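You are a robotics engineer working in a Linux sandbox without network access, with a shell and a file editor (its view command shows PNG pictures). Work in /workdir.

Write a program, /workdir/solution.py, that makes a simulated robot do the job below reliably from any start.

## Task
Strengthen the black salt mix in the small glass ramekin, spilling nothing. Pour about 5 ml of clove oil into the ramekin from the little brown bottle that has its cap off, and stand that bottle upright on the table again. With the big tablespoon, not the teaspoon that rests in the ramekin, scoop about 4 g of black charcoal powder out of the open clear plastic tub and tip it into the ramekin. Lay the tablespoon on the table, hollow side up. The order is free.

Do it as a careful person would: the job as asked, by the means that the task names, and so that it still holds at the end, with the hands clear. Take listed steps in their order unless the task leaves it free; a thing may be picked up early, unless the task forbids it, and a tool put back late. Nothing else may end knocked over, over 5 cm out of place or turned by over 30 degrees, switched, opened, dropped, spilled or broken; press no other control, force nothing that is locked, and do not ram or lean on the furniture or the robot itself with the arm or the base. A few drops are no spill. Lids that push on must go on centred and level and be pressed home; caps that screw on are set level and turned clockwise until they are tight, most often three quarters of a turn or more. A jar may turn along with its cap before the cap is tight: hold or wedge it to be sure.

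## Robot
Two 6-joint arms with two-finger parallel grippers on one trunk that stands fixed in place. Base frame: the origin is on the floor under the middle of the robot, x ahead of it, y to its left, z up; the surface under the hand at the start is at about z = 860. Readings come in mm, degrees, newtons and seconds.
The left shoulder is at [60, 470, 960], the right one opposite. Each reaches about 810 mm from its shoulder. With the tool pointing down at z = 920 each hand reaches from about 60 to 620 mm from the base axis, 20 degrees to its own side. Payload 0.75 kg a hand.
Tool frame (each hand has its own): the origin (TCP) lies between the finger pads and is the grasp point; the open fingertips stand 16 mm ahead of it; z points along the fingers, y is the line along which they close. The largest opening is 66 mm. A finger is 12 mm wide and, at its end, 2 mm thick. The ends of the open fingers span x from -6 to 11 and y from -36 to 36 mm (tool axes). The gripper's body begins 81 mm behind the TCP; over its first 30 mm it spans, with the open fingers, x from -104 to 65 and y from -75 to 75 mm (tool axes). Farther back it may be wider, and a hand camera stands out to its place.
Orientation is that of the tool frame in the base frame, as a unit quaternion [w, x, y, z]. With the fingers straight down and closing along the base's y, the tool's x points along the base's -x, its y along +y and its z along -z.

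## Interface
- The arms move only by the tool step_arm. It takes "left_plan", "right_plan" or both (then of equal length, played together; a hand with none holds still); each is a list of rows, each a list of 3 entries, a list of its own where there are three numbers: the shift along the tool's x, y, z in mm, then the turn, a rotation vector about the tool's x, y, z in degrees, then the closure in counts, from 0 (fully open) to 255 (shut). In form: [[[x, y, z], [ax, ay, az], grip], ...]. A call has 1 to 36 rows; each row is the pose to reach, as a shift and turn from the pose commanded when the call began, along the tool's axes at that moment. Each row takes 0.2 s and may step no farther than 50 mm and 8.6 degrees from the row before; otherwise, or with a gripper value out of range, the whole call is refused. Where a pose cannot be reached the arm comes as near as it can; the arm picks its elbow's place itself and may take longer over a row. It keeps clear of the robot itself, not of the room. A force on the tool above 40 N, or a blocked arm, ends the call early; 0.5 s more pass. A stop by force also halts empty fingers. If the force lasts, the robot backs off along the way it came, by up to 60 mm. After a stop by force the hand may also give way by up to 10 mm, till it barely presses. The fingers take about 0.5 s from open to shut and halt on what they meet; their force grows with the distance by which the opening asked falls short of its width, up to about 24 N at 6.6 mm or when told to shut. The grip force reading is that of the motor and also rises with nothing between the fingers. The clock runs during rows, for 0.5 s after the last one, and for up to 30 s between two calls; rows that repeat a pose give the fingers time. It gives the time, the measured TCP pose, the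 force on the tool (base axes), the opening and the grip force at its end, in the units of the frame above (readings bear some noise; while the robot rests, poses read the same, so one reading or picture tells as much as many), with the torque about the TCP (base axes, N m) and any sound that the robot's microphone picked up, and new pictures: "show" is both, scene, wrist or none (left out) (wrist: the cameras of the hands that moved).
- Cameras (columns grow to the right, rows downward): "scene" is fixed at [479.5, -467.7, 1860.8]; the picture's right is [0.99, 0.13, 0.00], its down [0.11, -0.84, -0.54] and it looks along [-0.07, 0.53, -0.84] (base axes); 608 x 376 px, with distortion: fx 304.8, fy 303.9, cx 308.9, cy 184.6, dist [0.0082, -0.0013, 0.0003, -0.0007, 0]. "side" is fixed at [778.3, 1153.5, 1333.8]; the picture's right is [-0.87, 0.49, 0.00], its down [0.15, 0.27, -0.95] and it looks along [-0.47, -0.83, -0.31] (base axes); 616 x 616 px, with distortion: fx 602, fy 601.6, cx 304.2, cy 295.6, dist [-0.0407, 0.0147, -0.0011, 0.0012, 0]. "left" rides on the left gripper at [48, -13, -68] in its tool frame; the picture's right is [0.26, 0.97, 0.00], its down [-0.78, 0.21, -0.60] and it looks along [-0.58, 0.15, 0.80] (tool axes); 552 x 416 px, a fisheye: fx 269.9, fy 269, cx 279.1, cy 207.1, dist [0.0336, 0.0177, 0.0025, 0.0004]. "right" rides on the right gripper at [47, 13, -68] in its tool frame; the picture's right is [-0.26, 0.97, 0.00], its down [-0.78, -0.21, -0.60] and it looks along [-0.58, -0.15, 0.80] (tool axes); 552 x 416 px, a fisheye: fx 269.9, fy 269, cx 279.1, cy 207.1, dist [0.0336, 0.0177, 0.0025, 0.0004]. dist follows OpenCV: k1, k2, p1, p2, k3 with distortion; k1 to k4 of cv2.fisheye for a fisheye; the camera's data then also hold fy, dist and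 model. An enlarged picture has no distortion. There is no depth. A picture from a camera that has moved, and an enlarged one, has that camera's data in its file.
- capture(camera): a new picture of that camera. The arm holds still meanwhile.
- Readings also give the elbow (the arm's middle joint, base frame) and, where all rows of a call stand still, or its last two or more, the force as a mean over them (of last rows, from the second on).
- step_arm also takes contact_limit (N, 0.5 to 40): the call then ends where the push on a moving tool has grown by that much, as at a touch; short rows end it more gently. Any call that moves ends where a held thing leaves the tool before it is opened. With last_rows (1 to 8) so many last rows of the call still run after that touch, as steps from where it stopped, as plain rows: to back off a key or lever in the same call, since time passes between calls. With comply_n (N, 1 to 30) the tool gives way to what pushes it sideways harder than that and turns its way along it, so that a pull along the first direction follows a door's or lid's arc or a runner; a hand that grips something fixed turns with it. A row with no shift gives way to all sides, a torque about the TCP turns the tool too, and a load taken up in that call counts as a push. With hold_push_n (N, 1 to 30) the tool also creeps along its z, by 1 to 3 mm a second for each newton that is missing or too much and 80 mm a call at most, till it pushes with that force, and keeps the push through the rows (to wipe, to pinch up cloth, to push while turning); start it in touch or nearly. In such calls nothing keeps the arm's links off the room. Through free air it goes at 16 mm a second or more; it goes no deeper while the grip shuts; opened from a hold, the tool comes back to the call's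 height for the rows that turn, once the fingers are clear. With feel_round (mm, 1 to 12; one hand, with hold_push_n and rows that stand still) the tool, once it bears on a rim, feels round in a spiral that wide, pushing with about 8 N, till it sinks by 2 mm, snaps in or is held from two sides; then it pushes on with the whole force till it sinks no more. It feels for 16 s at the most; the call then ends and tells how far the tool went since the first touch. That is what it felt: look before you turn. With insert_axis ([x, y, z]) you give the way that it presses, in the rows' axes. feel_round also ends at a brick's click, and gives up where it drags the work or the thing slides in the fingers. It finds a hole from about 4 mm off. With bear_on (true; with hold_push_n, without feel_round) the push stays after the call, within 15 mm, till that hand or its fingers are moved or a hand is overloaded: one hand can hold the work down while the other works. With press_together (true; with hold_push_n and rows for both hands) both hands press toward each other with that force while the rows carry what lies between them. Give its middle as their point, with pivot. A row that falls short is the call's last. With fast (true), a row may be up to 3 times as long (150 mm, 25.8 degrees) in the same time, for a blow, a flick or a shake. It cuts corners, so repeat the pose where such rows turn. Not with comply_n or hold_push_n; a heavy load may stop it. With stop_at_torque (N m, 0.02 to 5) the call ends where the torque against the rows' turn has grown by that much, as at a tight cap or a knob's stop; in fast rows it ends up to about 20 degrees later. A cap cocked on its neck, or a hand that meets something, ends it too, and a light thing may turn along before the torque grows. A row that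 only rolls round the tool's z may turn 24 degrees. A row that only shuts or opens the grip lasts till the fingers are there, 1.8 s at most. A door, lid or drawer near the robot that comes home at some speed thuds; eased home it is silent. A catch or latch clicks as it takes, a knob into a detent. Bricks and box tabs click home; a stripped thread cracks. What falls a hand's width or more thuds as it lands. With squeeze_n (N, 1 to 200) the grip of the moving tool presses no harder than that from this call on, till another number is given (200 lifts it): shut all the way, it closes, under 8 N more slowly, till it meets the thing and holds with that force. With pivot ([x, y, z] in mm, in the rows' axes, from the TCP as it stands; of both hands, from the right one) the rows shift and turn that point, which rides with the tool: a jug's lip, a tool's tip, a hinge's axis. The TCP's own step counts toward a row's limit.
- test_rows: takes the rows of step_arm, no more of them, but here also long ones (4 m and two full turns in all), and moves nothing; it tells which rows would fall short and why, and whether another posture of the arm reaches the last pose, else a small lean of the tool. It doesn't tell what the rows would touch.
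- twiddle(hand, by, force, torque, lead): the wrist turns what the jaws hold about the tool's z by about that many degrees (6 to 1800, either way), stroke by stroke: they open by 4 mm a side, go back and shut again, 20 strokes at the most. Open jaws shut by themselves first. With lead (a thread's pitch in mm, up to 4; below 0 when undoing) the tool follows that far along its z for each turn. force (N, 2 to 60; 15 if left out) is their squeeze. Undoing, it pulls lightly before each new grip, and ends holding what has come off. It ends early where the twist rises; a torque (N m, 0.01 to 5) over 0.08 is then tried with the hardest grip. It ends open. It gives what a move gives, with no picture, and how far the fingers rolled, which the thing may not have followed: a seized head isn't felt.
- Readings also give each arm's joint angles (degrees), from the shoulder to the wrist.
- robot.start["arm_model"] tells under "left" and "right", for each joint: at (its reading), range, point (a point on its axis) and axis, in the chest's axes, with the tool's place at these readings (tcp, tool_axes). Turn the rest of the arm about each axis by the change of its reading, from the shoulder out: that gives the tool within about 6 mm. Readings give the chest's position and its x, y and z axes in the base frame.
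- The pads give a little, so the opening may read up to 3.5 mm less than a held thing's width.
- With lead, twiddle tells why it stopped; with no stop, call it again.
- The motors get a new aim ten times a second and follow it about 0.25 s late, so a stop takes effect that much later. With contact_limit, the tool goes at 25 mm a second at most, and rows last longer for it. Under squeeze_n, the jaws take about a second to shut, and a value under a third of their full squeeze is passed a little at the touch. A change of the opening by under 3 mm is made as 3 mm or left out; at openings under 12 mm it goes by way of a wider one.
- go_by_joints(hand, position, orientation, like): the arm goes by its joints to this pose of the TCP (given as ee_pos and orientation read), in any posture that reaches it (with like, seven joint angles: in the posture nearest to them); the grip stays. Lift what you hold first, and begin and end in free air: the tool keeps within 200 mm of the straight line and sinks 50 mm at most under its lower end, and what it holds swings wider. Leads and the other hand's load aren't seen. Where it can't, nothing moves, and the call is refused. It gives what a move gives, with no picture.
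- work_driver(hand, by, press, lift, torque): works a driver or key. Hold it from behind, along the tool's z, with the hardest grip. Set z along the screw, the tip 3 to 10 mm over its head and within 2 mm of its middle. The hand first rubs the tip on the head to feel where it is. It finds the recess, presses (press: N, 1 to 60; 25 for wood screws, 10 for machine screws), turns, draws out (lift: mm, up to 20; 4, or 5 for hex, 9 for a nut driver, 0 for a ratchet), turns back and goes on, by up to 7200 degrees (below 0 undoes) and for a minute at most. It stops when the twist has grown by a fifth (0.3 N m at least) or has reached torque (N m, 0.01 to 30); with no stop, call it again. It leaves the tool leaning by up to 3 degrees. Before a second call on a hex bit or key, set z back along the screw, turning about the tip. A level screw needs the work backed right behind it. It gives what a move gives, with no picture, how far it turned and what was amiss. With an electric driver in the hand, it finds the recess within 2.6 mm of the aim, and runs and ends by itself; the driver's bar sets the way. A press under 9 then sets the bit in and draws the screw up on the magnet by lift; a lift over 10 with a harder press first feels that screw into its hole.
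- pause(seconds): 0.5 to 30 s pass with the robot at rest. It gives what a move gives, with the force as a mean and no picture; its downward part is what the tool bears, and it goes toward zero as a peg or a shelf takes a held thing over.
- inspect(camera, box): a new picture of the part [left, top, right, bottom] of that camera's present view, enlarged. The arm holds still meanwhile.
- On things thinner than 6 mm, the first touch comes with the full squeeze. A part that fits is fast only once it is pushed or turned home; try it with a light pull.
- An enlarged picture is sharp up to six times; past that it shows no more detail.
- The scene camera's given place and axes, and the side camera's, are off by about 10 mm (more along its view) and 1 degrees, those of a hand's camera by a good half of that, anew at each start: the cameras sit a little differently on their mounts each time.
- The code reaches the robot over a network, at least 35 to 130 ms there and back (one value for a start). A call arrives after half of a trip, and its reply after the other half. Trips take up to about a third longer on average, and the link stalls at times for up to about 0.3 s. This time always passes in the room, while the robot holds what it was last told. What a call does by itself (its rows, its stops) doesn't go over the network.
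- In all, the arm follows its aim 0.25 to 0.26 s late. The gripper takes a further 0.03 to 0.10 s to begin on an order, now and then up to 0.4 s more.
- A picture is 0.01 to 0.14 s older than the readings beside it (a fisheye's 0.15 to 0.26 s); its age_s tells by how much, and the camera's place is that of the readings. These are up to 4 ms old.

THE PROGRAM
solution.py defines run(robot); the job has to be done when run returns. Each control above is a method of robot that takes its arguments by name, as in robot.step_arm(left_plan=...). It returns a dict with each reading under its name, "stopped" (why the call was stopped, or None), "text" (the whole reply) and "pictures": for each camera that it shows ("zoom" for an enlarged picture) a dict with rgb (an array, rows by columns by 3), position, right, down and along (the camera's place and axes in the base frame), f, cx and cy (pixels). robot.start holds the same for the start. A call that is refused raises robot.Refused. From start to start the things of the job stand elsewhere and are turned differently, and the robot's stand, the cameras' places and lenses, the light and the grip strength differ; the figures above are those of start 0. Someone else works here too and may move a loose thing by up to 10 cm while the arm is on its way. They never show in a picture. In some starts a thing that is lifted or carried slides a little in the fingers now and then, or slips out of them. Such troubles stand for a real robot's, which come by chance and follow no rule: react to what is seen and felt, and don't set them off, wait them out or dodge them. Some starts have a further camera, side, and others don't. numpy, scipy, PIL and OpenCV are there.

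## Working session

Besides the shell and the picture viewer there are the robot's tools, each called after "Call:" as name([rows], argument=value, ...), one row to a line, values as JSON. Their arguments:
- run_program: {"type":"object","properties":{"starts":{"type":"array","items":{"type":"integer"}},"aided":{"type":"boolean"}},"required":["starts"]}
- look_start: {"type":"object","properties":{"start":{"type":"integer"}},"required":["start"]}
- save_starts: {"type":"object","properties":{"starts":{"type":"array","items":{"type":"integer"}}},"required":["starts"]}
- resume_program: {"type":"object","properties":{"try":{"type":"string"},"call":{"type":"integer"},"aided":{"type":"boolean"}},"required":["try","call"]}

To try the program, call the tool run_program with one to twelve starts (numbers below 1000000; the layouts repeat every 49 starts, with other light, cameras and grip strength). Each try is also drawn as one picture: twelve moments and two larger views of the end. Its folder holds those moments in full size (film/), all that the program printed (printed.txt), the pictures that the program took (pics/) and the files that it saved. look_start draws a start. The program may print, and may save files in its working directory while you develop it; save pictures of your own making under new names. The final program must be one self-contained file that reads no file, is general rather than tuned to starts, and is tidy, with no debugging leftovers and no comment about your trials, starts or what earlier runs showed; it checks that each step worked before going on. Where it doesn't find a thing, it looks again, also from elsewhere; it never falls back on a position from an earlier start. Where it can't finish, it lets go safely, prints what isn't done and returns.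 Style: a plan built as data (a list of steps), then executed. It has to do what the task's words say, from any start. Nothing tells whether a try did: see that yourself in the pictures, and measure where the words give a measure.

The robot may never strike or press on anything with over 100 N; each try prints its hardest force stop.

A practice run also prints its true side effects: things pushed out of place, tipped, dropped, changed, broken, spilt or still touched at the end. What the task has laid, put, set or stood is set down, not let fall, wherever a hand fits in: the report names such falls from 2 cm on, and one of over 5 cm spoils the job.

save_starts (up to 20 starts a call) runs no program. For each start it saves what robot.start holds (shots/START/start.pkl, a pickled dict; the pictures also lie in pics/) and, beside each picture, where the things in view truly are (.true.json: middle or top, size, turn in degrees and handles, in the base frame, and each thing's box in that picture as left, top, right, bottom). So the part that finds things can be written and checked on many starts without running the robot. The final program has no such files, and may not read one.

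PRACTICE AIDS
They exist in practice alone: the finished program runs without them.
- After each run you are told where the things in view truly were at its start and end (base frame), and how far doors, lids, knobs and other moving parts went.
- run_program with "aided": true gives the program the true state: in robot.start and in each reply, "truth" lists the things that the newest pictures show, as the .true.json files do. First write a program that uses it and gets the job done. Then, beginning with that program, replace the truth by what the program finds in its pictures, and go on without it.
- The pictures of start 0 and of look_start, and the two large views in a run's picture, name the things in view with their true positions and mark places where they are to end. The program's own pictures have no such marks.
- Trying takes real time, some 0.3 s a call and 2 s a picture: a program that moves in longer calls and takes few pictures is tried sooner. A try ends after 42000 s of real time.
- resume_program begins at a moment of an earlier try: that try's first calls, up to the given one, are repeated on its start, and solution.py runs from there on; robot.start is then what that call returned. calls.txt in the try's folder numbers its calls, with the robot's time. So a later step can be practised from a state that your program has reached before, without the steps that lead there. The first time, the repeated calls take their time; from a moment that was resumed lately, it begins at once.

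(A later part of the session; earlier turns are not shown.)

```bash
cd /workdir; wc src/*; cat build.sh wrap.py; cat ed.py
```

```text
  225  1205  9016 src/a_geom.py
  256  1449 11893 src/b_arm.py
  174  1216  9107 src/c_calib.py
   48   323  2377 src/d_shapes.py
  255  1714 13350 src/e_vision.py
  188  1258  9999 src/f_plan.py
  168  1102  7363 src/g_moves.py
  168  1001  8946 src/h_eyes.py
  445  2054 20496 src/i_job.py
   68   425  3685 src/z_run.py
 1995 11747 96232 total
cd /workdir; cat src/[a-z]_*.py > lib.py
import sys; sys.path.insert(0,'/workdir')
import harness, lib
def run(robot): lib.run(harness.begin(robot))
import os
g='src/g_moves.py'; j='src/i_job.py'; p='src/f_plan.py'; h='src/h_eyes.py'; z='src/z_run.py'; e='src/e_vision.py'; b='src/b_arm.py'; d='src/d_shapes.py'; c='src/c_calib.py'; a='src/a_geom.py'
def sub(f,a,b):
    s=open(f).read(); assert s.count(a)==1,(f,a,s.count(a)); open(f,'w').write(s.replace(a,b))
def between(f,a,b,new):
    s=open(f).read(); i=s.index(a); k=s.index(b,i+1) if b else len(s); open(f,'w').write(s[:i]+new+s[k:])
```

```bash
cd /workdir; cat src/g_moves.py src/z_run.py
```

```text
# ---------------------------------------------------------------- the poses of the job

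LIP = np.array([7.7, 0.0, BOTTLE_HEIGHT])
BOTTLE_GRIP_HEIGHT, BOTTLE_NECK = 20.0, 54.0
POUR_TILT = 93.7

HANDLE_GRIP = -23.0
PINCH = np.array([9.5, 0.0, 5.5])
SPOON_KEEL = np.array([(x, 0, top - depth) for x, _, top, depth in SPOON_PROFILE])
HANDLE_LINE = np.linspace((-75, 0, 0.5), (5, 0, 14.2), 81)
SLANT, CARRY_PITCH = -10.0, 25.0
TUB_MOUTH = 41.5

# Angles between the fingers and a spoon taken from the table, each with a cost: the smaller, the less of its handle they hold.
FIRST_SLANTS = {54: 0.0, 42: 0.1, 33: 0.3, 25: 0.7, 19: 1.8, 13: 3.5, 7: 6.0}


def backed(tool, distance):
    return tool @ pose(None, [0, 0, -distance])


def held_over(name, axes, point, spot, height):
    """A carried thing with one of its points plumb over a spot and its lowest part at a height."""
    place = pose(axes, spot - axes @ point)
    return shifted(place, (height - lowest(place, BALLS[name])) * UP)


def from_behind(tool):
    return [backed(tool, distance) for distance in (65, 40, 20, 0)]


def bottle_grip(place, heading, pitch):
    return pose(tool_axes(heading, pitch), place[:3, 3] + BOTTLE_GRIP_HEIGHT * UP)


def bottle_grasps(place):
    return [(how[1] / 16, how, from_behind(bottle_grip(place, *how))) for how in itertools.product(range(0, 360, 3), (40, 48, 56))]


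def tilt_of(place):
    return np.degrees(np.arccos(min(place[2, 2], 1.0)))


def pouring(teaspoon, heading, side, twist, lift, tilt):
    """The bottle tilted towards a heading, so that the oil falls between the teaspoon and the ramekin's wall."""
    axes = spin(2, heading) @ spin(1, tilt) @ spin(2, twist)
    spot = apply(teaspoon, [2, side * 24, 0]) - 3 * level(heading)
    return held_over("bottle", axes, spin(2, -twist) @ LIP, spot, RAMEKIN_HEIGHT + lift)


def pours(teaspoon, grip):
    """Ways to pour, all with the hand above the lip."""
    return [(how[3] / 12 + abs(how[2]) / 300 + how[1] * level(how[0]) @ teaspoon[:3, 1] / 4, how,
             [pouring(teaspoon, *how, tilt) @ grip for tilt in (0, 30, 55, 75, 90, 102)])
            for how in itertools.product(range(0, 360, 10), (-1, 1), (-55, -28, 0, 28, 55), (9, 18, 30))]


def handle_grip(pitch):
    """The tool in the axes of the lying spoon, its fingertips just over the table on both sides of the handle."""
    axes = tool_axes(0, pitch)
    return pose(axes, [HANDLE_GRIP, 0, 0.5] - axes @ [7 if pitch < 90 else -3, 0, 16])


def middle_grip(slant):
    """The tool in the spoon's axes, with the handle well inside the fingers' width."""
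    axes = tool_axes(0, slant)
    return pose(axes, [-52, 0, 4.4] - axes @ [1, 0, 9.5])


def slant_of(grip):
    return angle(-grip[2, 2], grip[0, 2])


def pinch_of(grip):
    """The point of the handle that the fingers bear on."""
    return HANDLE_LINE[np.argmin(np.linalg.norm(HANDLE_LINE - apply(grip, PINCH), axis=1))]


def swung(grip, slant):
    """The grip after the spoon has swung between the fingers until they are at this angle to it."""
    return turned_about(grip, [0, slant - slant_of(grip), 0], pinch_of(grip))


def propped(grip, slant, rise):
    """The tool at this angle to a spoon whose bowl rests on the table and whose handle is raised by some degrees."""
    lifted = turned_about(np.eye(4), [0, rise, 0], SPOON_BOWL)
    return shifted(lifted, -apply(lifted, SPOON_KEEL)[:, 2].min() * UP) @ swung(grip, slant)


def straightening(pitch, slant, rise):
    """The tool as it lifts the handle, so that the loosely held spoon swings nearer into line with the fingers."""
    return [propped(handle_grip(pitch), pitch + share * (slant - pitch), share * rise) for share in np.linspace(0, 1, 7)[1:]]


def from_above(tool):
    return [shifted(tool, height * UP) for height in (45, 20, 0)]


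def spoon_grasps(place, slant=None):
    """Ways to take the spoon from the table and bring it to a slant, or else to lift it as it lies."""
    hows = [(pitch, min(pitch, slant or pitch), rise) for pitch in range(42, 139, 12) for rise in ((15, 27, 40) if slant else (0,))]
    ways = [from_above(handle_grip(how[0])) + straightening(*how) for how in hows]
    return [(abs(how[0] - (slant or 78)) / 100 + how[2] / 100, how, place @ np.array(way + [shifted(way[-1], TRAVEL_HEIGHT * UP)]))
            for how, way in zip(hows, ways)]


def laying(grip, pitch):
    """The tool as it sets the bowl on the table and lowers the handle."""
    slant = slant_of(grip)
    tools = [propped(grip, now, max(slant, pitch) - now) for now in np.linspace(slant, max(slant, pitch), 5)]
    return from_above(tools[0]) + tools[1:]


def dipped(tub, heading, out, height, least=CARRY_PITCH, margin=5.0):
    """The spoon with its tip that far out from the tub's middle, as flat as the near rim lets it lie."""
    run, rise = out + TUB_MOUTH, TUB_HEIGHT - height
    far = np.hypot(run, rise)
    below = SPOON_TIP[2] - np.interp(SPOON_TIP[0] - far, SPOON_KEEL[:, 0], SPOON_KEEL[:, 2])
    axes = spin(2, heading) @ spin(1, max(angle(rise, run) + angle(below + margin, far), least))
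    return pose(axes, tub[:3, 3] + out * level(heading) + height * UP - axes @ SPOON_TIP)


def leaning(tub, heading, height=18):
    """The spoon as it stands in the tub by itself."""
    return dipped(tub, heading, 32, height, margin=0)


def tub_grasps(place):
    return [((slant - SLANT) / 30, slant, from_above(place @ middle_grip(slant))) for slant in (SLANT, 10, 35, 60, 85)]


def scooping(tub, heading, bite):
    """The spoon from over the tub down into the powder, by the bite on to the far wall, up along it and out."""
    floor, entry = 8 + max(8 - bite, 0), 33 - max(bite, 8)
    stops = [(22, 115), (16, 88, 36), (entry - 10, 58, 44), (entry - 14, 36), (entry, floor), (33, floor),
             (33, floor + 14), (31, 48), (28, 68), (25, 90), (22, 115)]
    return [dipped(tub, heading, *stop) for stop in stops]


def scoops(tub, grip):
    return [((27 - bite) / 12, (heading, bite), [place @ grip for place in scooping(tub, heading, bite)])
            for heading in range(-150, 151, 6) for bite in (9, 15, 21, 27)]


def resting(tub, heading, height):
    return scooping(tub, heading, 0)[:6:-1] + [leaning(tub, heading, height)]


def rests(tub, grip):
    """Ways to stand the spoon in the tub so that it can be taken again for a scoop."""
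    return [(cost / 2 + height / 30, (heading, height), [place @ grip for place in resting(tub, heading, height)] + tools[5::-1])
            for cost, (heading, _), tools in scoops(tub, middle_grip(SLANT)) for height in (17, 26)]


def tipping(spot, rim, heading, pitch, roll, lift):
    """The spoon turned step by step until its load has slid off over a spot."""
    edge = SPOON_TIP - [abs(roll) / 9, roll / 11, 1]
    return [held_over("spoon", spin(2, heading) @ spin(1, CARRY_PITCH + share * (pitch - CARRY_PITCH)) @ spin(0, share * roll),
                      edge, spot, rim + lift) for share in np.linspace(0, 1, 7)]


def tips(spot, rim, grip):
    ends = [(pitch, side * roll) for pitch, roll in ((25, 125), (45, 115), (65, 105)) for side in (-1, 1)] + [(100, 0)]
    return [(lift / 12 + pitch / 80, (heading, pitch, roll, lift),
             [place @ grip for place in tipping(spot, rim, heading, pitch, roll, lift)])
            for heading in range(-150, 151, 10) for pitch, roll in ends for lift in (8, 18)]


# ---------------------------------------------------------------- the plan

Aim = namedtuple("Aim", "name reached failures tries")
SIGHT = Aim("finding all the things", lambda job: not job.unknown(), 6, 24)
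OIL = Aim("pouring the clove oil", lambda job: job.poured, 6, 12)
STANDING = Aim("standing the bottle on the table", lambda job: job.is_down("bottle"), 4, 12)
SPOONFUL = Aim("scooping the charcoal", lambda job: job.excess() >= -job.slack(), 9, 45)
TIPPED = Aim("tipping the charcoal in", lambda job: not job.lacks_charcoal(), 4, 10)
LYING = Aim("laying the tablespoon on the table", lambda job: job.is_down("spoon"), 5, 12)

# The first step that is due is taken next, so after trouble the plan goes on from how things then stand.
Step = namedtuple("Step", "name action aim held needs due")
PLAN = [
    Step("look the table over", Job.survey, SIGHT, [None], [],
         lambda job: job.space.corners is None),
    Step("find the things", Job.find_things, SIGHT, [None, "bottle", "spoon"], [],
         lambda job: job.space.corners is not None and job.sought()),
    Step("take the open bottle", Job.take_bottle, OIL, [None], ["bottle", "ramekin"],
         lambda job: not job.poured or not job.is_down("bottle")),
    Step("pour the clove oil", Job.pour, OIL, ["bottle"], ["ramekin"],
         lambda job: not job.poured and job.secure),
    Step("stand the bottle on the table", Job.stand_bottle, STANDING, ["bottle"], [],
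         lambda job: True),
    Step("take the tablespoon", Job.take_spoon, SPOONFUL, [None], ["spoon", "tub", "ramekin"],
         lambda job: job.wants_spoon() and on_table(job.places["spoon"])),
    Step("take the tablespoon out of the tub", Job.fetch_spoon, SPOONFUL, [None], ["spoon", "tub", "ramekin"],
         lambda job: job.wants_spoon()),
    Step("lay the tablespoon more handily", Job.move_spoon, SPOONFUL, ["spoon"], ["tub", "ramekin"],
         lambda job: job.lacks_charcoal() and not job.can_stand_spoon()),
    Step("get a better hold of the tablespoon", Job.regrip_spoon, SPOONFUL, ["spoon"], ["tub"],
         lambda job: job.lacks_charcoal() and not job.secure),
    Step("scoop the charcoal", Job.scoop, SPOONFUL, ["spoon"], ["tub"],
         lambda job: job.excess() < -job.slack() and not job.spoon_is_full),
    Step("put back too large a spoonful", Job.put_back, SPOONFUL, ["spoon"], ["tub"],
         lambda job: job.spoonful and job.excess() > job.slack()),
    Step("tip the charcoal into the ramekin", Job.tip, TIPPED, ["spoon"], ["ramekin"],
         lambda job: job.spoonful),
    Step("lay the tablespoon on the table", Job.lay_spoon, LYING, ["spoon"], [],
         lambda job: True),
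]


def attempt(job, name, action):
    try:
        action(job)
    except (Trouble, job.robot.Refused, LookupError, ValueError, cv2.error) as trouble:
        print(f"Could not {name}: {trouble}")
        return False
    return True


def run(robot):
    job, tries, failures = Job(robot), Counter(), Counter()

    def is_due(step):
        return (tries[step.aim] < step.aim.tries and failures[step.aim] < step.aim.failures
                and job.held in step.held and all(name in job.places for name in step.needs) and step.due(job))

    while step := next(filter(is_due, PLAN), None):
        tries[step.aim] += 1
        if not attempt(job, step.name, step.action):
            failures[step.aim] += 1
            attempt(job, "get clear", Job.recover)
    attempt(job, "clear the hands", Job.finish)
    undone = [aim.name for aim in (SIGHT, OIL, STANDING, SPOONFUL, TIPPED, LYING) if not aim.reached(job)]
    print("Not done: " + "; ".join(undone) if undone else f"Done, with about {job.tipped:.1f} g of charcoal.")
```

```bash
cd /workdir; cat src/i_job.py
```

```text
# ---------------------------------------------------------------- the job

HELD_WIDTHS = {"bottle": (8.0, 30.0), "spoon": (4.0, 14.0)}
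HELD_POINTS = {"bottle": (0, 0, BOTTLE_GRIP_HEIGHT), "spoon": (-52, 0, 4)}
LOOSE, FIRM = 1.5, 200
HANDY = 2.0
CHARCOAL = 4.0
BITE_PER_GRAM = 3.7


class Job:
    """The steps of the job, and how far it has got."""

    def __init__(self, robot):
        self.robot, link = robot, Link(robot)
        self.arms = [Arm(link, side) for side in ("right", "left")]
        self.space = Workspace(self.arms)
        self.eyes = Eyes(robot, self.space)
        self.places, self.homes, self.taken = self.space.places, {}, set()
        self.arm, self.held, self.grip, self.width, self.secure = None, None, None, 0.0, False
        self.watched, self.scooper, self.searches = None, None, Counter()
        self.poured, self.tipped, self.spoonful = False, 0.0, 0.0
        self.digs, self.empty_bite, self.spoon_is_full = 0, 6.0, False

    # ------------------------------------------------------------ how things stand

    def unknown(self):
        return [name for name in THINGS if name not in self.places and name != self.held]

    def sought(self):
        return [name for name in self.unknown() if self.searches[name] < 2]

    def is_down(self, name):
        """Whether a thing is on the table, and was set down there rather than dropped."""
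        return name in self.places and name not in self.taken

    def slack(self):
        """By how many grams the charcoal may be off; it grows with each dig, so that digging comes to an end."""
        return min(0.45 + 0.1 * self.digs, 1.2)

    def lacks_charcoal(self):
        return self.tipped < CHARCOAL - self.slack()

    def excess(self):
        return self.tipped + self.spoonful - CHARCOAL

    def wants_spoon(self):
        return self.lacks_charcoal() or not self.is_down("spoon")

    def held_pose(self):
        return self.arm.pose @ inverse(self.grip)

    # ------------------------------------------------------------ parts of steps

    def set_grip(self, place):
        self.grip, self.width = inverse(place) @ self.arm.pose, self.arm.reading("width")
        self.arm.load = carried(self.held, inverse(self.grip))

    def forget_grip(self):
        self.arm.load, self.held, self.secure = (), None, False
        self.spoonful, self.spoon_is_full = 0.0, False

    def has_hold(self):
        low, high = HELD_WIDTHS[self.held]
        return low < self.arm.reading("width") < high

    def check_grip(self):
        if not self.has_hold():
            raise Trouble(f"the {self.held} is not between the fingers")

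    def see_grip(self, guesses, spread, enough):
        """Notes the place near one of the guesses at which the pictures show the held thing; false if there is none."""
        name, expected = self.held, self.held_pose()
        views = self.eyes.close_ups(name, expected)
        fits = [(agreement(views, name, expected) + 0.025, expected)]
        for rank, guess in enumerate(guesses if views else ()):
            place, _ = fit_shape(views, SHAPES[name], guess, spread, self.arm.pose, (14, 5, 2.5))
            fits.append((agreement(views, name, place) - 0.018 * rank, place))
            if fits[-1][0] > enough:
                break
        support, place = max(fits, key=lambda fit: fit[0])
        if support > SOME_SUPPORT:
            self.set_grip(place)
        return support > SOME_SUPPORT

    def measure_bottle(self):
        """Sees how the bottle sits in the fingers; a narrower opening tells that it hangs by its neck."""
        self.check_grip()
        if self.arm.reading("width") < self.width - 4:
            self.set_grip(self.held_pose() @ pose(None, (self.grip[2, 3] - BOTTLE_NECK) * UP))
        self.see_grip([self.held_pose() @ pose(None, -slide * UP) for slide in (0, 9, 18)], [0, 0, 0, 2, 1, 2], 1.0)
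        if self.secure and self.grip[2, 3] > BOTTLE_GRIP_HEIGHT + 9:
            self.secure = False
            raise Trouble("the bottle has slid down in the fingers")

    def measure_spoon(self):
        """Sees how the spoon sits in the fingers; one that has swung out of sight is left to hang down."""
        self.check_grip()
        tool = self.arm.pose
        guesses = [tool @ inverse(swung(self.grip, slant_of(self.grip) + swing)) for swing in (0, -12, 12, -24, 24)]
        if not self.see_grip(guesses, [1, 6, 1, 3, 1, 3], ENOUGH_SUPPORT) and abs(self.arm.reading("width") - self.width) > 0.6:
            self.set_grip(tool @ inverse(swung(self.grip, -45)))
            self.spoonful, self.secure = 0.0, False
            self.arm.open_to(0, squeeze_n=LOOSE)
            raise Trouble("the spoon has swung round in the fingers")

    def seize(self, arm, name, place):
        arm.open_to(0, squeeze_n=FIRM)
        arm.open_to(0)
        self.arm, self.held = arm, name
        self.homes.setdefault(name, placed(*place[:2, 3], heading_of(place[:3, 0])))
        self.taken.add(name)
        del self.places[name]
        aside = apply(inverse(arm.pose) @ place, HELD_POINTS[name])[1]
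        self.set_grip(shifted(place, -aside * arm.pose[:3, 1]))
        self.check_grip()

    def release(self, place, width):
        self.arm.open_to(width, squeeze_n=FIRM)
        self.places[self.held] = place
        if on_table(place):
            self.taken.remove(self.held)
        self.forget_grip()

    def rise(self, arm):
        """Lifts a hand to travel height: straight up, or slanting towards the shoulder where the arm is too short for that."""
        lift = gap(raised(arm, arm.pose), arm.pose)[0]
        inward = level(heading_of(arm.kin.shoulder - arm.pose[:3, 3]))
        for slant in (0, 0.2, 0.5, 1.0, -0.3) if lift > 3 else ():
            top = shifted(arm.pose, lift * (UP + slant * inward))
            if arm.room(arm.follow(top, arm.joints)) > 0:
                arm.move(top, step=12)
                return arm.rest()

    def watch(self, rows, target, heading):
        """Brings the empty hand's camera to where it sees a manoeuvre from the side, a little ahead and above."""
        arm = self.space.other(self.arm)
        angles = [(abs(np.cos(np.radians(sight - heading)) + 0.35) / 2 + k / 6, sight, dip)
                  for sight in range(0, 360, 20) for k, dip in enumerate((42, 52, 32, 22))]
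        for goal in itertools.islice(self.space.viewpoints(arm, target, angles, rows, rows[-1]), 8):
            if np.abs(goal - arm.joints).max() < 4:
                return
            way = self.space.route(arm, goal)
            if way:
                arm.play(way)
                return arm.rest()

    def search(self, names):
        self.eyes.search(names)
        if {"tub", "ramekin"} & set(names) and not self.spoonful:
            self.scooper = None

    def approach(self, arm, name, options, touch=(), lean=180.0, watch=None):
        """Takes a hand over the start of the best manoeuvre, until all things are seen to have stayed; returns its terms.

        With watch, the other hand looks on at that height over the named thing.
        """
        for _ in range(4):
            if not watch or name != self.watched:
                self.eyes.go(self.space.other(arm), PARK)
            self.watched, before = None, dict(self.places)
            how, way, rows = self.space.manoeuvre(arm, options(), touch, lean)
            arm.play(way)
            arm.rest()
            if np.abs(arm.joints - rows[0]).max() > 15:
                continue
            if watch:
                self.watch(rows, apply(self.places[name], watch * UP), how[0])
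            gone = self.eyes.missing(name)
            if gone:
                self.search(gone)
            elif max(gap(before[thing], self.places[thing])[0] for thing in before) < 10:
                self.watched = name
                return how
        raise Trouble("the things do not stay where they are seen")

    def confirm(self, name):
        """A last look from near by."""
        before = self.places[name]
        if self.eyes.stayed(name) is False or gap(before, self.places[name])[0] > 10:
            raise Trouble(f"the {name} is not where it should be")

    def weigh(self):
        spoon = self.held_pose()
        return grams_on(spoon, self.eyes.zooms(apply(spoon, SPOON_BOWL), 55, [self.eyes.scene, self.space.other(self.arm)]))

    def tip_over(self, vessel, rim, spot):
        """Tips the spoon over a vessel; returns the grams that stay in it."""
        arm = self.arm
        how = self.approach(arm, vessel, lambda: tips(spot(), rim, self.grip), lean=12, watch=rim + 25)
        self.measure_spoon()
        arm.ease(tipping(spot(), rim, *how)[0] @ self.grip)
        self.confirm(vessel)
        tools = [place @ self.grip for place in tipping(spot(), rim, *how)]
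        arm.move(*tools, step=6, degrees=3.5)
        arm.rest()
        arm.move(*tools[-2::-1], step=12, degrees=7)
        self.rise(arm)
        left = self.weigh() or 0.0
        self.spoon_is_full = False
        return min(left, self.spoonful) if left > 0.7 else 0.0

    def least_cost(self, arm, grip, options):
        """The cost of the best of some manoeuvres with the spoon."""
        bulk = dict(load=carried("spoon", inverse(grip)), touch=("tub", "table"), other_rows=parked(self.space.other(arm)))
        return next(self.space.choose(arm, options, **bulk), [20])[0]

    def spoon_arm(self):
        """The arm that scoops and tips most easily, if possible one that has the spoon on its side."""
        def cost(arm):
            grip = middle_grip(SLANT)
            ways = scoops(self.places["tub"], grip), tips(self.places["ramekin"][:3, 3], RAMEKIN_HEIGHT, grip)
            far = np.linalg.norm(self.places.get("spoon", self.homes.get("spoon"))[:3, 3] - arm.kin.shoulder)
            return sum(self.least_cost(arm, grip, options) for options in ways) + far / 300

        self.scooper = self.scooper or min(self.arms, key=cost)
        return self.scooper

    def first_slant(self):
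        """The safest hold with which the scooping hand can still stand the spoon in the tub."""
        def cost(slant):
            grip = swung(handle_grip(54), slant + 4)
            return FIRST_SLANTS[slant] + self.least_cost(self.spoon_arm(), grip, rests(self.places["tub"], grip))

        return min(FIRST_SLANTS, key=cost)

    def can_stand_spoon(self):
        return self.arm is self.spoon_arm() and self.least_cost(self.arm, self.grip, rests(self.places["tub"], self.grip)) < 20

    def spoon_places(self):
        """Vacant places for the spoon, each with a cost that grows with the change from where it lay."""
        home = self.homes["spoon"]
        places = [home] + [placed(*where) for where in itertools.product(range(280, 620, 40), range(-480, 481, 40), range(0, 360, 20))]
        return [(sum(gap(place, home)) / 200, place) for place in places
                if self.space.vacancy("spoon", place) > (15 if place is home else 35)]

    def nearest_arm(self, name):
        return min(self.arms, key=lambda arm: np.linalg.norm(self.places[name][:3, 3] - arm.kin.shoulder))

    def lift_from_tub(self, arm, slant):
        """Takes the spoon that stands in the tub between the open fingers."""
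        for _ in range(2):
            if self.eyes.stayed("spoon") is False:
                raise Trouble("the spoon does not stand in the tub")
            arm.ease(self.places["spoon"] @ middle_grip(slant))
        place = self.places["spoon"]
        self.seize(arm, "spoon", place)
        self.secure = slant == SLANT
        arm.move(*[stop @ self.grip for stop in scooping(self.places["tub"], heading_of(place[:3, 0]), 6)[3::-1]], step=7, degrees=3)
        self.rise(arm)
        self.measure_spoon()

    # ------------------------------------------------------------ steps

    def survey(self):
        self.eyes.survey()

    def find_things(self):
        names = self.sought()
        try:
            self.search(names)
        finally:
            self.searches.update(name for name in names if name not in self.places)

    def take_bottle(self):
        arm = self.nearest_arm("bottle")
        arm.open_to(56)
        heading, pitch = self.approach(arm, "bottle", lambda: bottle_grasps(self.places["bottle"]), ("bottle", "table"))
        arm.ease(from_behind(bottle_grip(self.places["bottle"], heading, pitch))[0])
        self.confirm("bottle")
        arm.ease(bottle_grip(self.places["bottle"], heading, pitch))
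        self.seize(arm, "bottle", placed(*self.places["bottle"][:2, 3], heading))
        self.secure = True
        self.rise(arm)
        self.measure_bottle()

    def pour(self):
        """The bottle's tilt sets how much oil stays in it, so a second try adds only what the first one left out."""
        arm = self.arm
        how = self.approach(arm, "ramekin", lambda: pours(self.places["teaspoon"], self.grip), lean=40, watch=45)

        def tilt(*tilts, pace):
            arm.move(*[pouring(self.places["teaspoon"], *how, degrees) @ self.grip for degrees in tilts], step=15, degrees=pace)
            arm.rest()

        self.measure_bottle()
        try:
            tilt(0, 20, 40, 60, pace=4)
            self.measure_bottle()
            self.confirm("ramekin")
            tilt(68, 76, pace=2.5)
            tilt(84, POUR_TILT, pace=0.7)
            self.robot.pause(seconds=3.0)
            self.measure_bottle()
            if tilt_of(self.held_pose()) < POUR_TILT - 2:
                raise Trouble("the bottle has not tilted far enough")
            self.poured = True
            tilt(80, 68, pace=3)
        finally:
            tilt(*[degrees for degrees in (68, 55, 40, 20) if degrees < tilt_of(self.held_pose())], 0, pace=4)
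        self.rise(arm)

    def stand_bottle(self):
        arm, home = self.arm, self.homes["bottle"]
        self.measure_bottle()

        def options():
            spots = [shifted(home, far * level(way)) for far in (0, 20, 40, 70, 110) for way in range(0, 360, 45 if far else 360)]
            return [(gap(spot, home)[0] / 25 + abs(turned) / 60, place, from_behind(place @ self.grip)[::-1])
                    for spot in spots if self.space.vacancy("bottle", spot) > 15
                    for turned in range(-180, 180, 6) for place in [spot @ pose(spin(2, turned))]]

        place = self.approach(arm, None, options, ("table",), lean=40)
        self.measure_bottle()
        arm.ease(shifted(place @ self.grip, 20 * UP))
        self.measure_bottle()
        arm.ease(shifted(place @ self.grip, -1.5 * UP))
        self.release(placed(*self.held_pose()[:2, 3]), 46)
        arm.move(from_behind(arm.pose)[0], step=10)
        self.rise(arm)
        self.confirm("bottle")

    def take_spoon(self):
        """Takes the spoon and lets it swing nearer into line with the fingers, unless it lies badly for that."""
        self.park()
        arm, slant, touch = self.spoon_arm(), self.first_slant(), ("spoon", "table")
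        if next(self.space.choose(arm, spoon_grasps(self.places["spoon"], slant), touch=touch), [20])[0] > HANDY:
            arm, slant = self.nearest_arm("spoon"), None
        arm.open_to(32)
        pitch, slant, rise = self.approach(arm, "spoon", lambda: spoon_grasps(self.places["spoon"], slant), touch)
        arm.ease(from_above(self.places["spoon"] @ handle_grip(pitch))[0])
        self.confirm("spoon")
        place = self.places["spoon"]
        arm.ease(shifted(place @ handle_grip(pitch), -2.5 * UP))
        self.seize(arm, "spoon", place)
        if slant < pitch:
            arm.open_to(0, squeeze_n=LOOSE)
            arm.move(*[place @ tool for tool in straightening(pitch, slant, rise)], step=4, degrees=3)
            arm.rest()
            arm.open_to(0, squeeze_n=FIRM)
            self.set_grip(arm.pose @ inverse(swung(self.grip, slant)))
        self.rise(arm)
        self.measure_spoon()

    def move_spoon(self):
        """Lays the spoon where the scooping hand can take it nearer into line with its fingers."""
        arm, ways = self.spoon_arm(), spoon_grasps(np.eye(4), self.first_slant())
        tools = next(tools for _, (pitch, slant, rise), tools in ways if pitch > 50 and slant + rise > 38)
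        handy = self.space.choose(arm, [(cost, place, place @ tools) for cost, place in self.spoon_places()],
                                  load=(), touch=("spoon", "table"), other_rows=parked(self.space.other(arm)))
        self.lay_spoon([(cost, place) for cost, place, _ in itertools.islice(handy, 300)])

    def regrip_spoon(self):
        """Stands the spoon in the tub, where the fingers can get further round its handle than on the table."""
        arm = self.arm
        how = self.approach(arm, "tub", lambda: rests(self.places["tub"], self.grip), ("tub", "table"), watch=110)
        self.measure_spoon()
        tools = [place @ self.grip for place in resting(self.places["tub"], *how)]
        arm.move(*tools[:-1], step=7, degrees=3)
        arm.ease(tools[-1])
        self.release(self.held_pose(), 30)
        self.lift_from_tub(arm, SLANT)

    def fetch_spoon(self):
        self.park()
        first, touch = self.spoon_arm(), ("spoon",)
        arm = first if next(self.space.choose(first, tub_grasps(self.places["spoon"]), touch=touch), None) else self.space.other(first)
        arm.open_to(40)
        slant = self.approach(arm, "spoon", lambda: tub_grasps(self.places["spoon"]), touch)
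        arm.ease(from_above(self.places["spoon"] @ middle_grip(slant))[1])
        self.lift_from_tub(arm, slant)

    def scoop(self):
        arm = self.arm
        heading, most = self.approach(arm, "tub", lambda: scoops(self.places["tub"], self.grip), ("tub", "table"), 20, 110)
        self.measure_spoon()
        bite = self.empty_bite + BITE_PER_GRAM * (CHARCOAL - self.tipped)
        arm.move(*[place @ self.grip for place in scooping(self.places["tub"], heading, min(bite, most))], step=5, degrees=2.5)
        arm.rest()
        self.digs += 1
        self.measure_spoon()
        grams = self.weigh()
        if grams is None:
            raise Trouble("no camera sees into the spoon")
        self.spoonful, self.spoon_is_full = grams, bite > most and grams > 0.8
        if bite < most or self.excess() > 0:
            self.empty_bite -= 0.7 * BITE_PER_GRAM * self.excess()

    def put_back(self):
        self.spoonful = self.tip_over("tub", TUB_HEIGHT, lambda: self.places["tub"][:3, 3])

    def tip(self):
        left = self.tip_over("ramekin", RAMEKIN_HEIGHT, lambda: apply(self.places["teaspoon"], [-10, 0, 0]))
        self.tipped, self.spoonful = self.tipped + self.spoonful - left, left
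        if left:
            raise Trouble("some of it stays in the spoon")

    def lay_spoon(self, places=None):
        arm = self.arm
        self.measure_spoon()

        def options():
            ways = {pitch: np.array(laying(self.grip, pitch)) for pitch in (42, 54)}
            return [(cost + pitch / 40, (place, pitch), place @ tools) for cost, place in places or self.spoon_places()
                    if self.space.vacancy("spoon", place) > 15 for pitch, tools in ways.items()]

        place, pitch = self.approach(arm, None, options, ("table",))
        tools = [place @ tool for tool in laying(self.grip, pitch)]
        arm.ease(tools[2])
        arm.open_to(0, squeeze_n=2 * LOOSE)
        arm.move(*tools[3:], step=5)
        arm.rest()
        self.release(place, 28)
        self.rise(arm)
        self.confirm("spoon")

    def recover(self):
        """After trouble: sees what is still held, lifts the hands and forgets the places of things that have gone."""
        self.watched = None
        if self.held and not self.has_hold():
            self.forget_grip()
        for arm in self.arms:
            arm.open_to(0 if len(arm.load) else max(arm.reading("width"), 30), squeeze_n=FIRM)
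            self.rise(arm)
        self.park()
        for name in self.eyes.missing(None):
            del self.places[name]

    def park(self):
        for arm in self.arms:
            if not len(arm.load):
                self.eyes.go(arm, PARK)

    def finish(self):
        """Lowers what is still held until it touches, lets it go and draws the hands back."""
        if self.held:
            arm = self.arm
            with contextlib.suppress(Trouble):
                arm.move(shifted(arm.pose, -lowest(arm.pose, arm.hand(arm.load)) * UP), step=5, contact_limit=12)
            arm.open_to(46)
            self.forget_grip()
            self.rise(arm)
        self.park()
```

```bash
cd /workdir; cat harness.py; ls runs | tail -30; ls runs/026_start18 | head -100 | tr '\n' ' '
```

```text
"""runs lib.run with logging; overlays of every fit go to f###_name.jpg"""
from dev import *
import lib, time, traceback
N=[0]; ROB=[None]; SAVE=[True]
def nm(shape): return [k for k,v in SHAPES.items() if v is shape][0]
FITS=['fits.pkl']
def pack(v): return dict({k:x for k,x in v.__dict__.items() if k!='arm'},side=v.arm.side,free=v.free.astype(np.float16))
def unpack(d):
    v=View.__new__(View); v.__dict__.update(d); return v
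def load_fits(f):
    with open(f,'rb') as f:
        while True:
            try: r=list(pickle.load(f))
            except EOFError: return
            r[2]=[unpack(d) for d in r[2]]; yield r
_fit=lib.fit_shape; LAST=[None]
def fit(views,shape,guess,*a,**k):
    if k.get('reaches')!=(3.0,) and LAST[0] is None and shape is not TEASPOON: LAST[0]=(guess,a,k)
    return _fit(views,shape,guess,*a,**k)
lib.fit_shape=fit
_agr=lib.agreement
def agr(views,name,p):
    s=_agr(views,name,p); N[0]+=1; guess,a,k=LAST[0] or (p,(),{}); LAST[0]=None; E=inverse(guess)@p
    print('   fit',N[0],'call',ROB[0].n,name,''.join(v.arm.side[0] for v in views),'%.2f'%s,'at',p[:3,3].round(1),'d',E[:3,3].round(1),turn_vector(E[:3,:3]).round(1))
    if SAVE[0] and views:
        with open(FITS[0],'ab') as f: pickle.dump((N[0],name,[pack(v) for v in views],guess,a,k,p,s),f)
        ims=[draw(v,(SHAPES[name],p)) for v in views]; cv2.imwrite('f%03d_%s.jpg'%(N[0],name),np.hstack([cv2.resize(i,(i.shape[1]*400//i.shape[0],400)) for i in ims]))
    return s
lib.agreement=agr
def trace(cls,name,show=False):
    f=getattr(cls,name)
    def g(self,*a,**k):
        if not show: print('>',name,[x for x in a if isinstance(x,(str,bool,list)) and len(str(x))<80],'call',ROB[0].n)
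        try: r=f(self,*a,**k)
        except Trouble as e: print('!',name,e); raise
        if show: print('=',name,(r[0] if name=='manoeuvre' else r).__repr__().replace('\n','')[:200],'call',ROB[0].n)
        return r
    setattr(cls,name,g)
for n in('survey','search'): trace(Eyes,n)
trace(Eyes,'missing',True); trace(Calibration,'fit',True); trace(Workspace,'manoeuvre',True)
View.__repr__=lambda s:'v'
_cand=Plan.candidates
def cand(p,name):
    r=_cand(p,name); print('   cand',name,[(*c[:2,3].astype(int).tolist(),round(float(s),2)) for c,s in r[:6]]); return r
Plan.candidates=cand
_ease=Arm.ease
def ease(a,t): _ease(a,t); print('   ease',a.side,(a.pose-t)[:3,3].round(1),'F',a.reading('wrist_force'))
Arm.ease=ease
_open=Arm.open_to
def op(a,w,**k): _open(a,w,**k); print('   open',a.side,w,k,a.reading('width'),a.reading('gripper_force'),a.pose[:3,3].round(1))
Arm.open_to=op
_att=lib.attempt
def att(job,name,action):
    print('STEP',name,'call',ROB[0].n,'t',job.arms[0].link.reply['time']); return _att(job,name,action)
lib.attempt=att
class Tee:
    def __init__(s): s.f=open('out.txt','w',1); s.o=sys.stdout; s.b=''
    def write(s,t):
        s.f.write(t); s.b+=t
        while '\n' in s.b:
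            l,s.b=s.b.split('\n',1)
            if l[:1] not in ' >=!' and not l.startswith('STEP'): s.o.write(l+'\n')
    def flush(s): pass
def begin(robot):
    ROB[0]=Rec(robot); sys.stdout=Tee(); return ROB[0]
class End(BaseException): pass
class Replay:
    class Refused(Exception): pass
    def __init__(s,d): s.log=load_log(d); s.start=s.log[0][2]; s.n=0; ROB[0]=s
    def __getattr__(s,name):
        def f(**k):
            s.n+=1
            if s.n>=len(s.log) or s.log[s.n][0]!=name: raise End(s.n)
            return s.log[s.n][2]
        return f
_sg=Job.set_grip
def sg(j,p):
    _sg(j,p)
    if j.held=='spoon': q=pinch_of(j.grip); print('   grip slant %.1f'%slant_of(j.grip),'u %.0f'%q[0],'in tool',apply(inverse(j.grip),q).round(1),'w',j.arm.reading('width'))
Job.set_grip=sg
_go=lib.grams_on; WN=[0]
def go_(spoon,views):
    g=_go(spoon,views); WN[0]+=1; print('   weigh',WN[0],g and round(g,2),''.join(v.arm.side[0] for v in views))
    if SAVE[0] and views:
        pickle.dump((spoon,[pack(v) for v in views],g),open('w%02d.pkl'%WN[0],'wb'))
        cv2.imwrite('w%02d.jpg'%WN[0],np.hstack([cv2.resize(v.rgb[...,::-1],(v.width*300//v.height,300)) for v in views]))
    return g
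lib.grams_on=go_
022_start4
022_start6
023_start11
023_start12
023_start13
023_start15
023_start16
023_start22
023_start25
023_start3
023_start30
023_start34
023_start4
023_start6
024_start13
024_start15
024_start16
025_start1
026_start13
026_start15
026_start17
026_start18
026_start23
026_start25
026_start28
026_start3
026_start32
026_start34
026_start7
026_start9
calls.txt f001_tub.jpg f002_ramekin.jpg f003_bottle.jpg f004_spoon.jpg f005_tub.jpg f006_ramekin.jpg f007_bottle.jpg f008_spoon.jpg f009_bottle.jpg f010_bottle.jpg f011_bottle.jpg f012_bottle.jpg f013_bottle.jpg f014_ramekin.jpg f015_spoon.jpg f016_bottle.jpg f017_bottle.jpg f018_bottle.jpg f019_bottle.jpg f020_bottle.jpg f021_bottle.jpg f022_bottle.jpg f023_bottle.jpg f024_ramekin.jpg f025_bottle.jpg f026_bottle.jpg f027_bottle.jpg f028_bottle.jpg f029_bottle.jpg f030_bottle.jpg f031_bottle.jpg f032_bottle.jpg f033_tub.jpg f034_ramekin.jpg f035_spoon.jpg f036_bottle.jpg f037_bottle.jpg f038_bottle.jpg f039_bottle.jpg f040_bottle.jpg f041_bottle.jpg f042_bottle.jpg f043_bottle.jpg f044_bottle.jpg f045_tub.jpg f046_ramekin.jpg f047_bottle.jpg f048_spoon.jpg f049_spoon.jpg f050_tub.jpg f051_ramekin.jpg f052_bottle.jpg f053_spoon.jpg f054_spoon.jpg f055_spoon.jpg f056_spoon.jpg f057_spoon.jpg f058_spoon.jpg f059_spoon.jpg f060_ramekin.jpg f061_bottle.jpg f062_spoon.jpg f063_spoon.jpg f064_spoon.jpg f065_spoon.jpg f066_tub.jpg f067_ramekin.jpg f068_bottle.jpg f069_spoon.jpg f070_spoon.jpg f071_spoon.jpg f072_spoon.jpg f073_spoon.jpg f074_spoon.jpg f075_tub.jpg f076_ramekin.jpg f077_bottle.jpg f078_spoon.jpg f079_spoon.jpg f080_spoon.jpg f081_spoon.jpg f082_spoon.jpg f083_spoon.jpg f084_spoon.jpg f085_spoon.jpg f086_spoon.jpg f087_spoon.jpg f088_spoon.jpg f089_spoon.jpg f090_spoon.jpg f091_spoon.jpg f092_spoon.jpg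 f093_spoon.jpg f094_spoon.jpg f095_spoon.jpg f096_spoon.jpg f097_spoon.jpg f098_spoon.jpg f099_tub.jpg 
```

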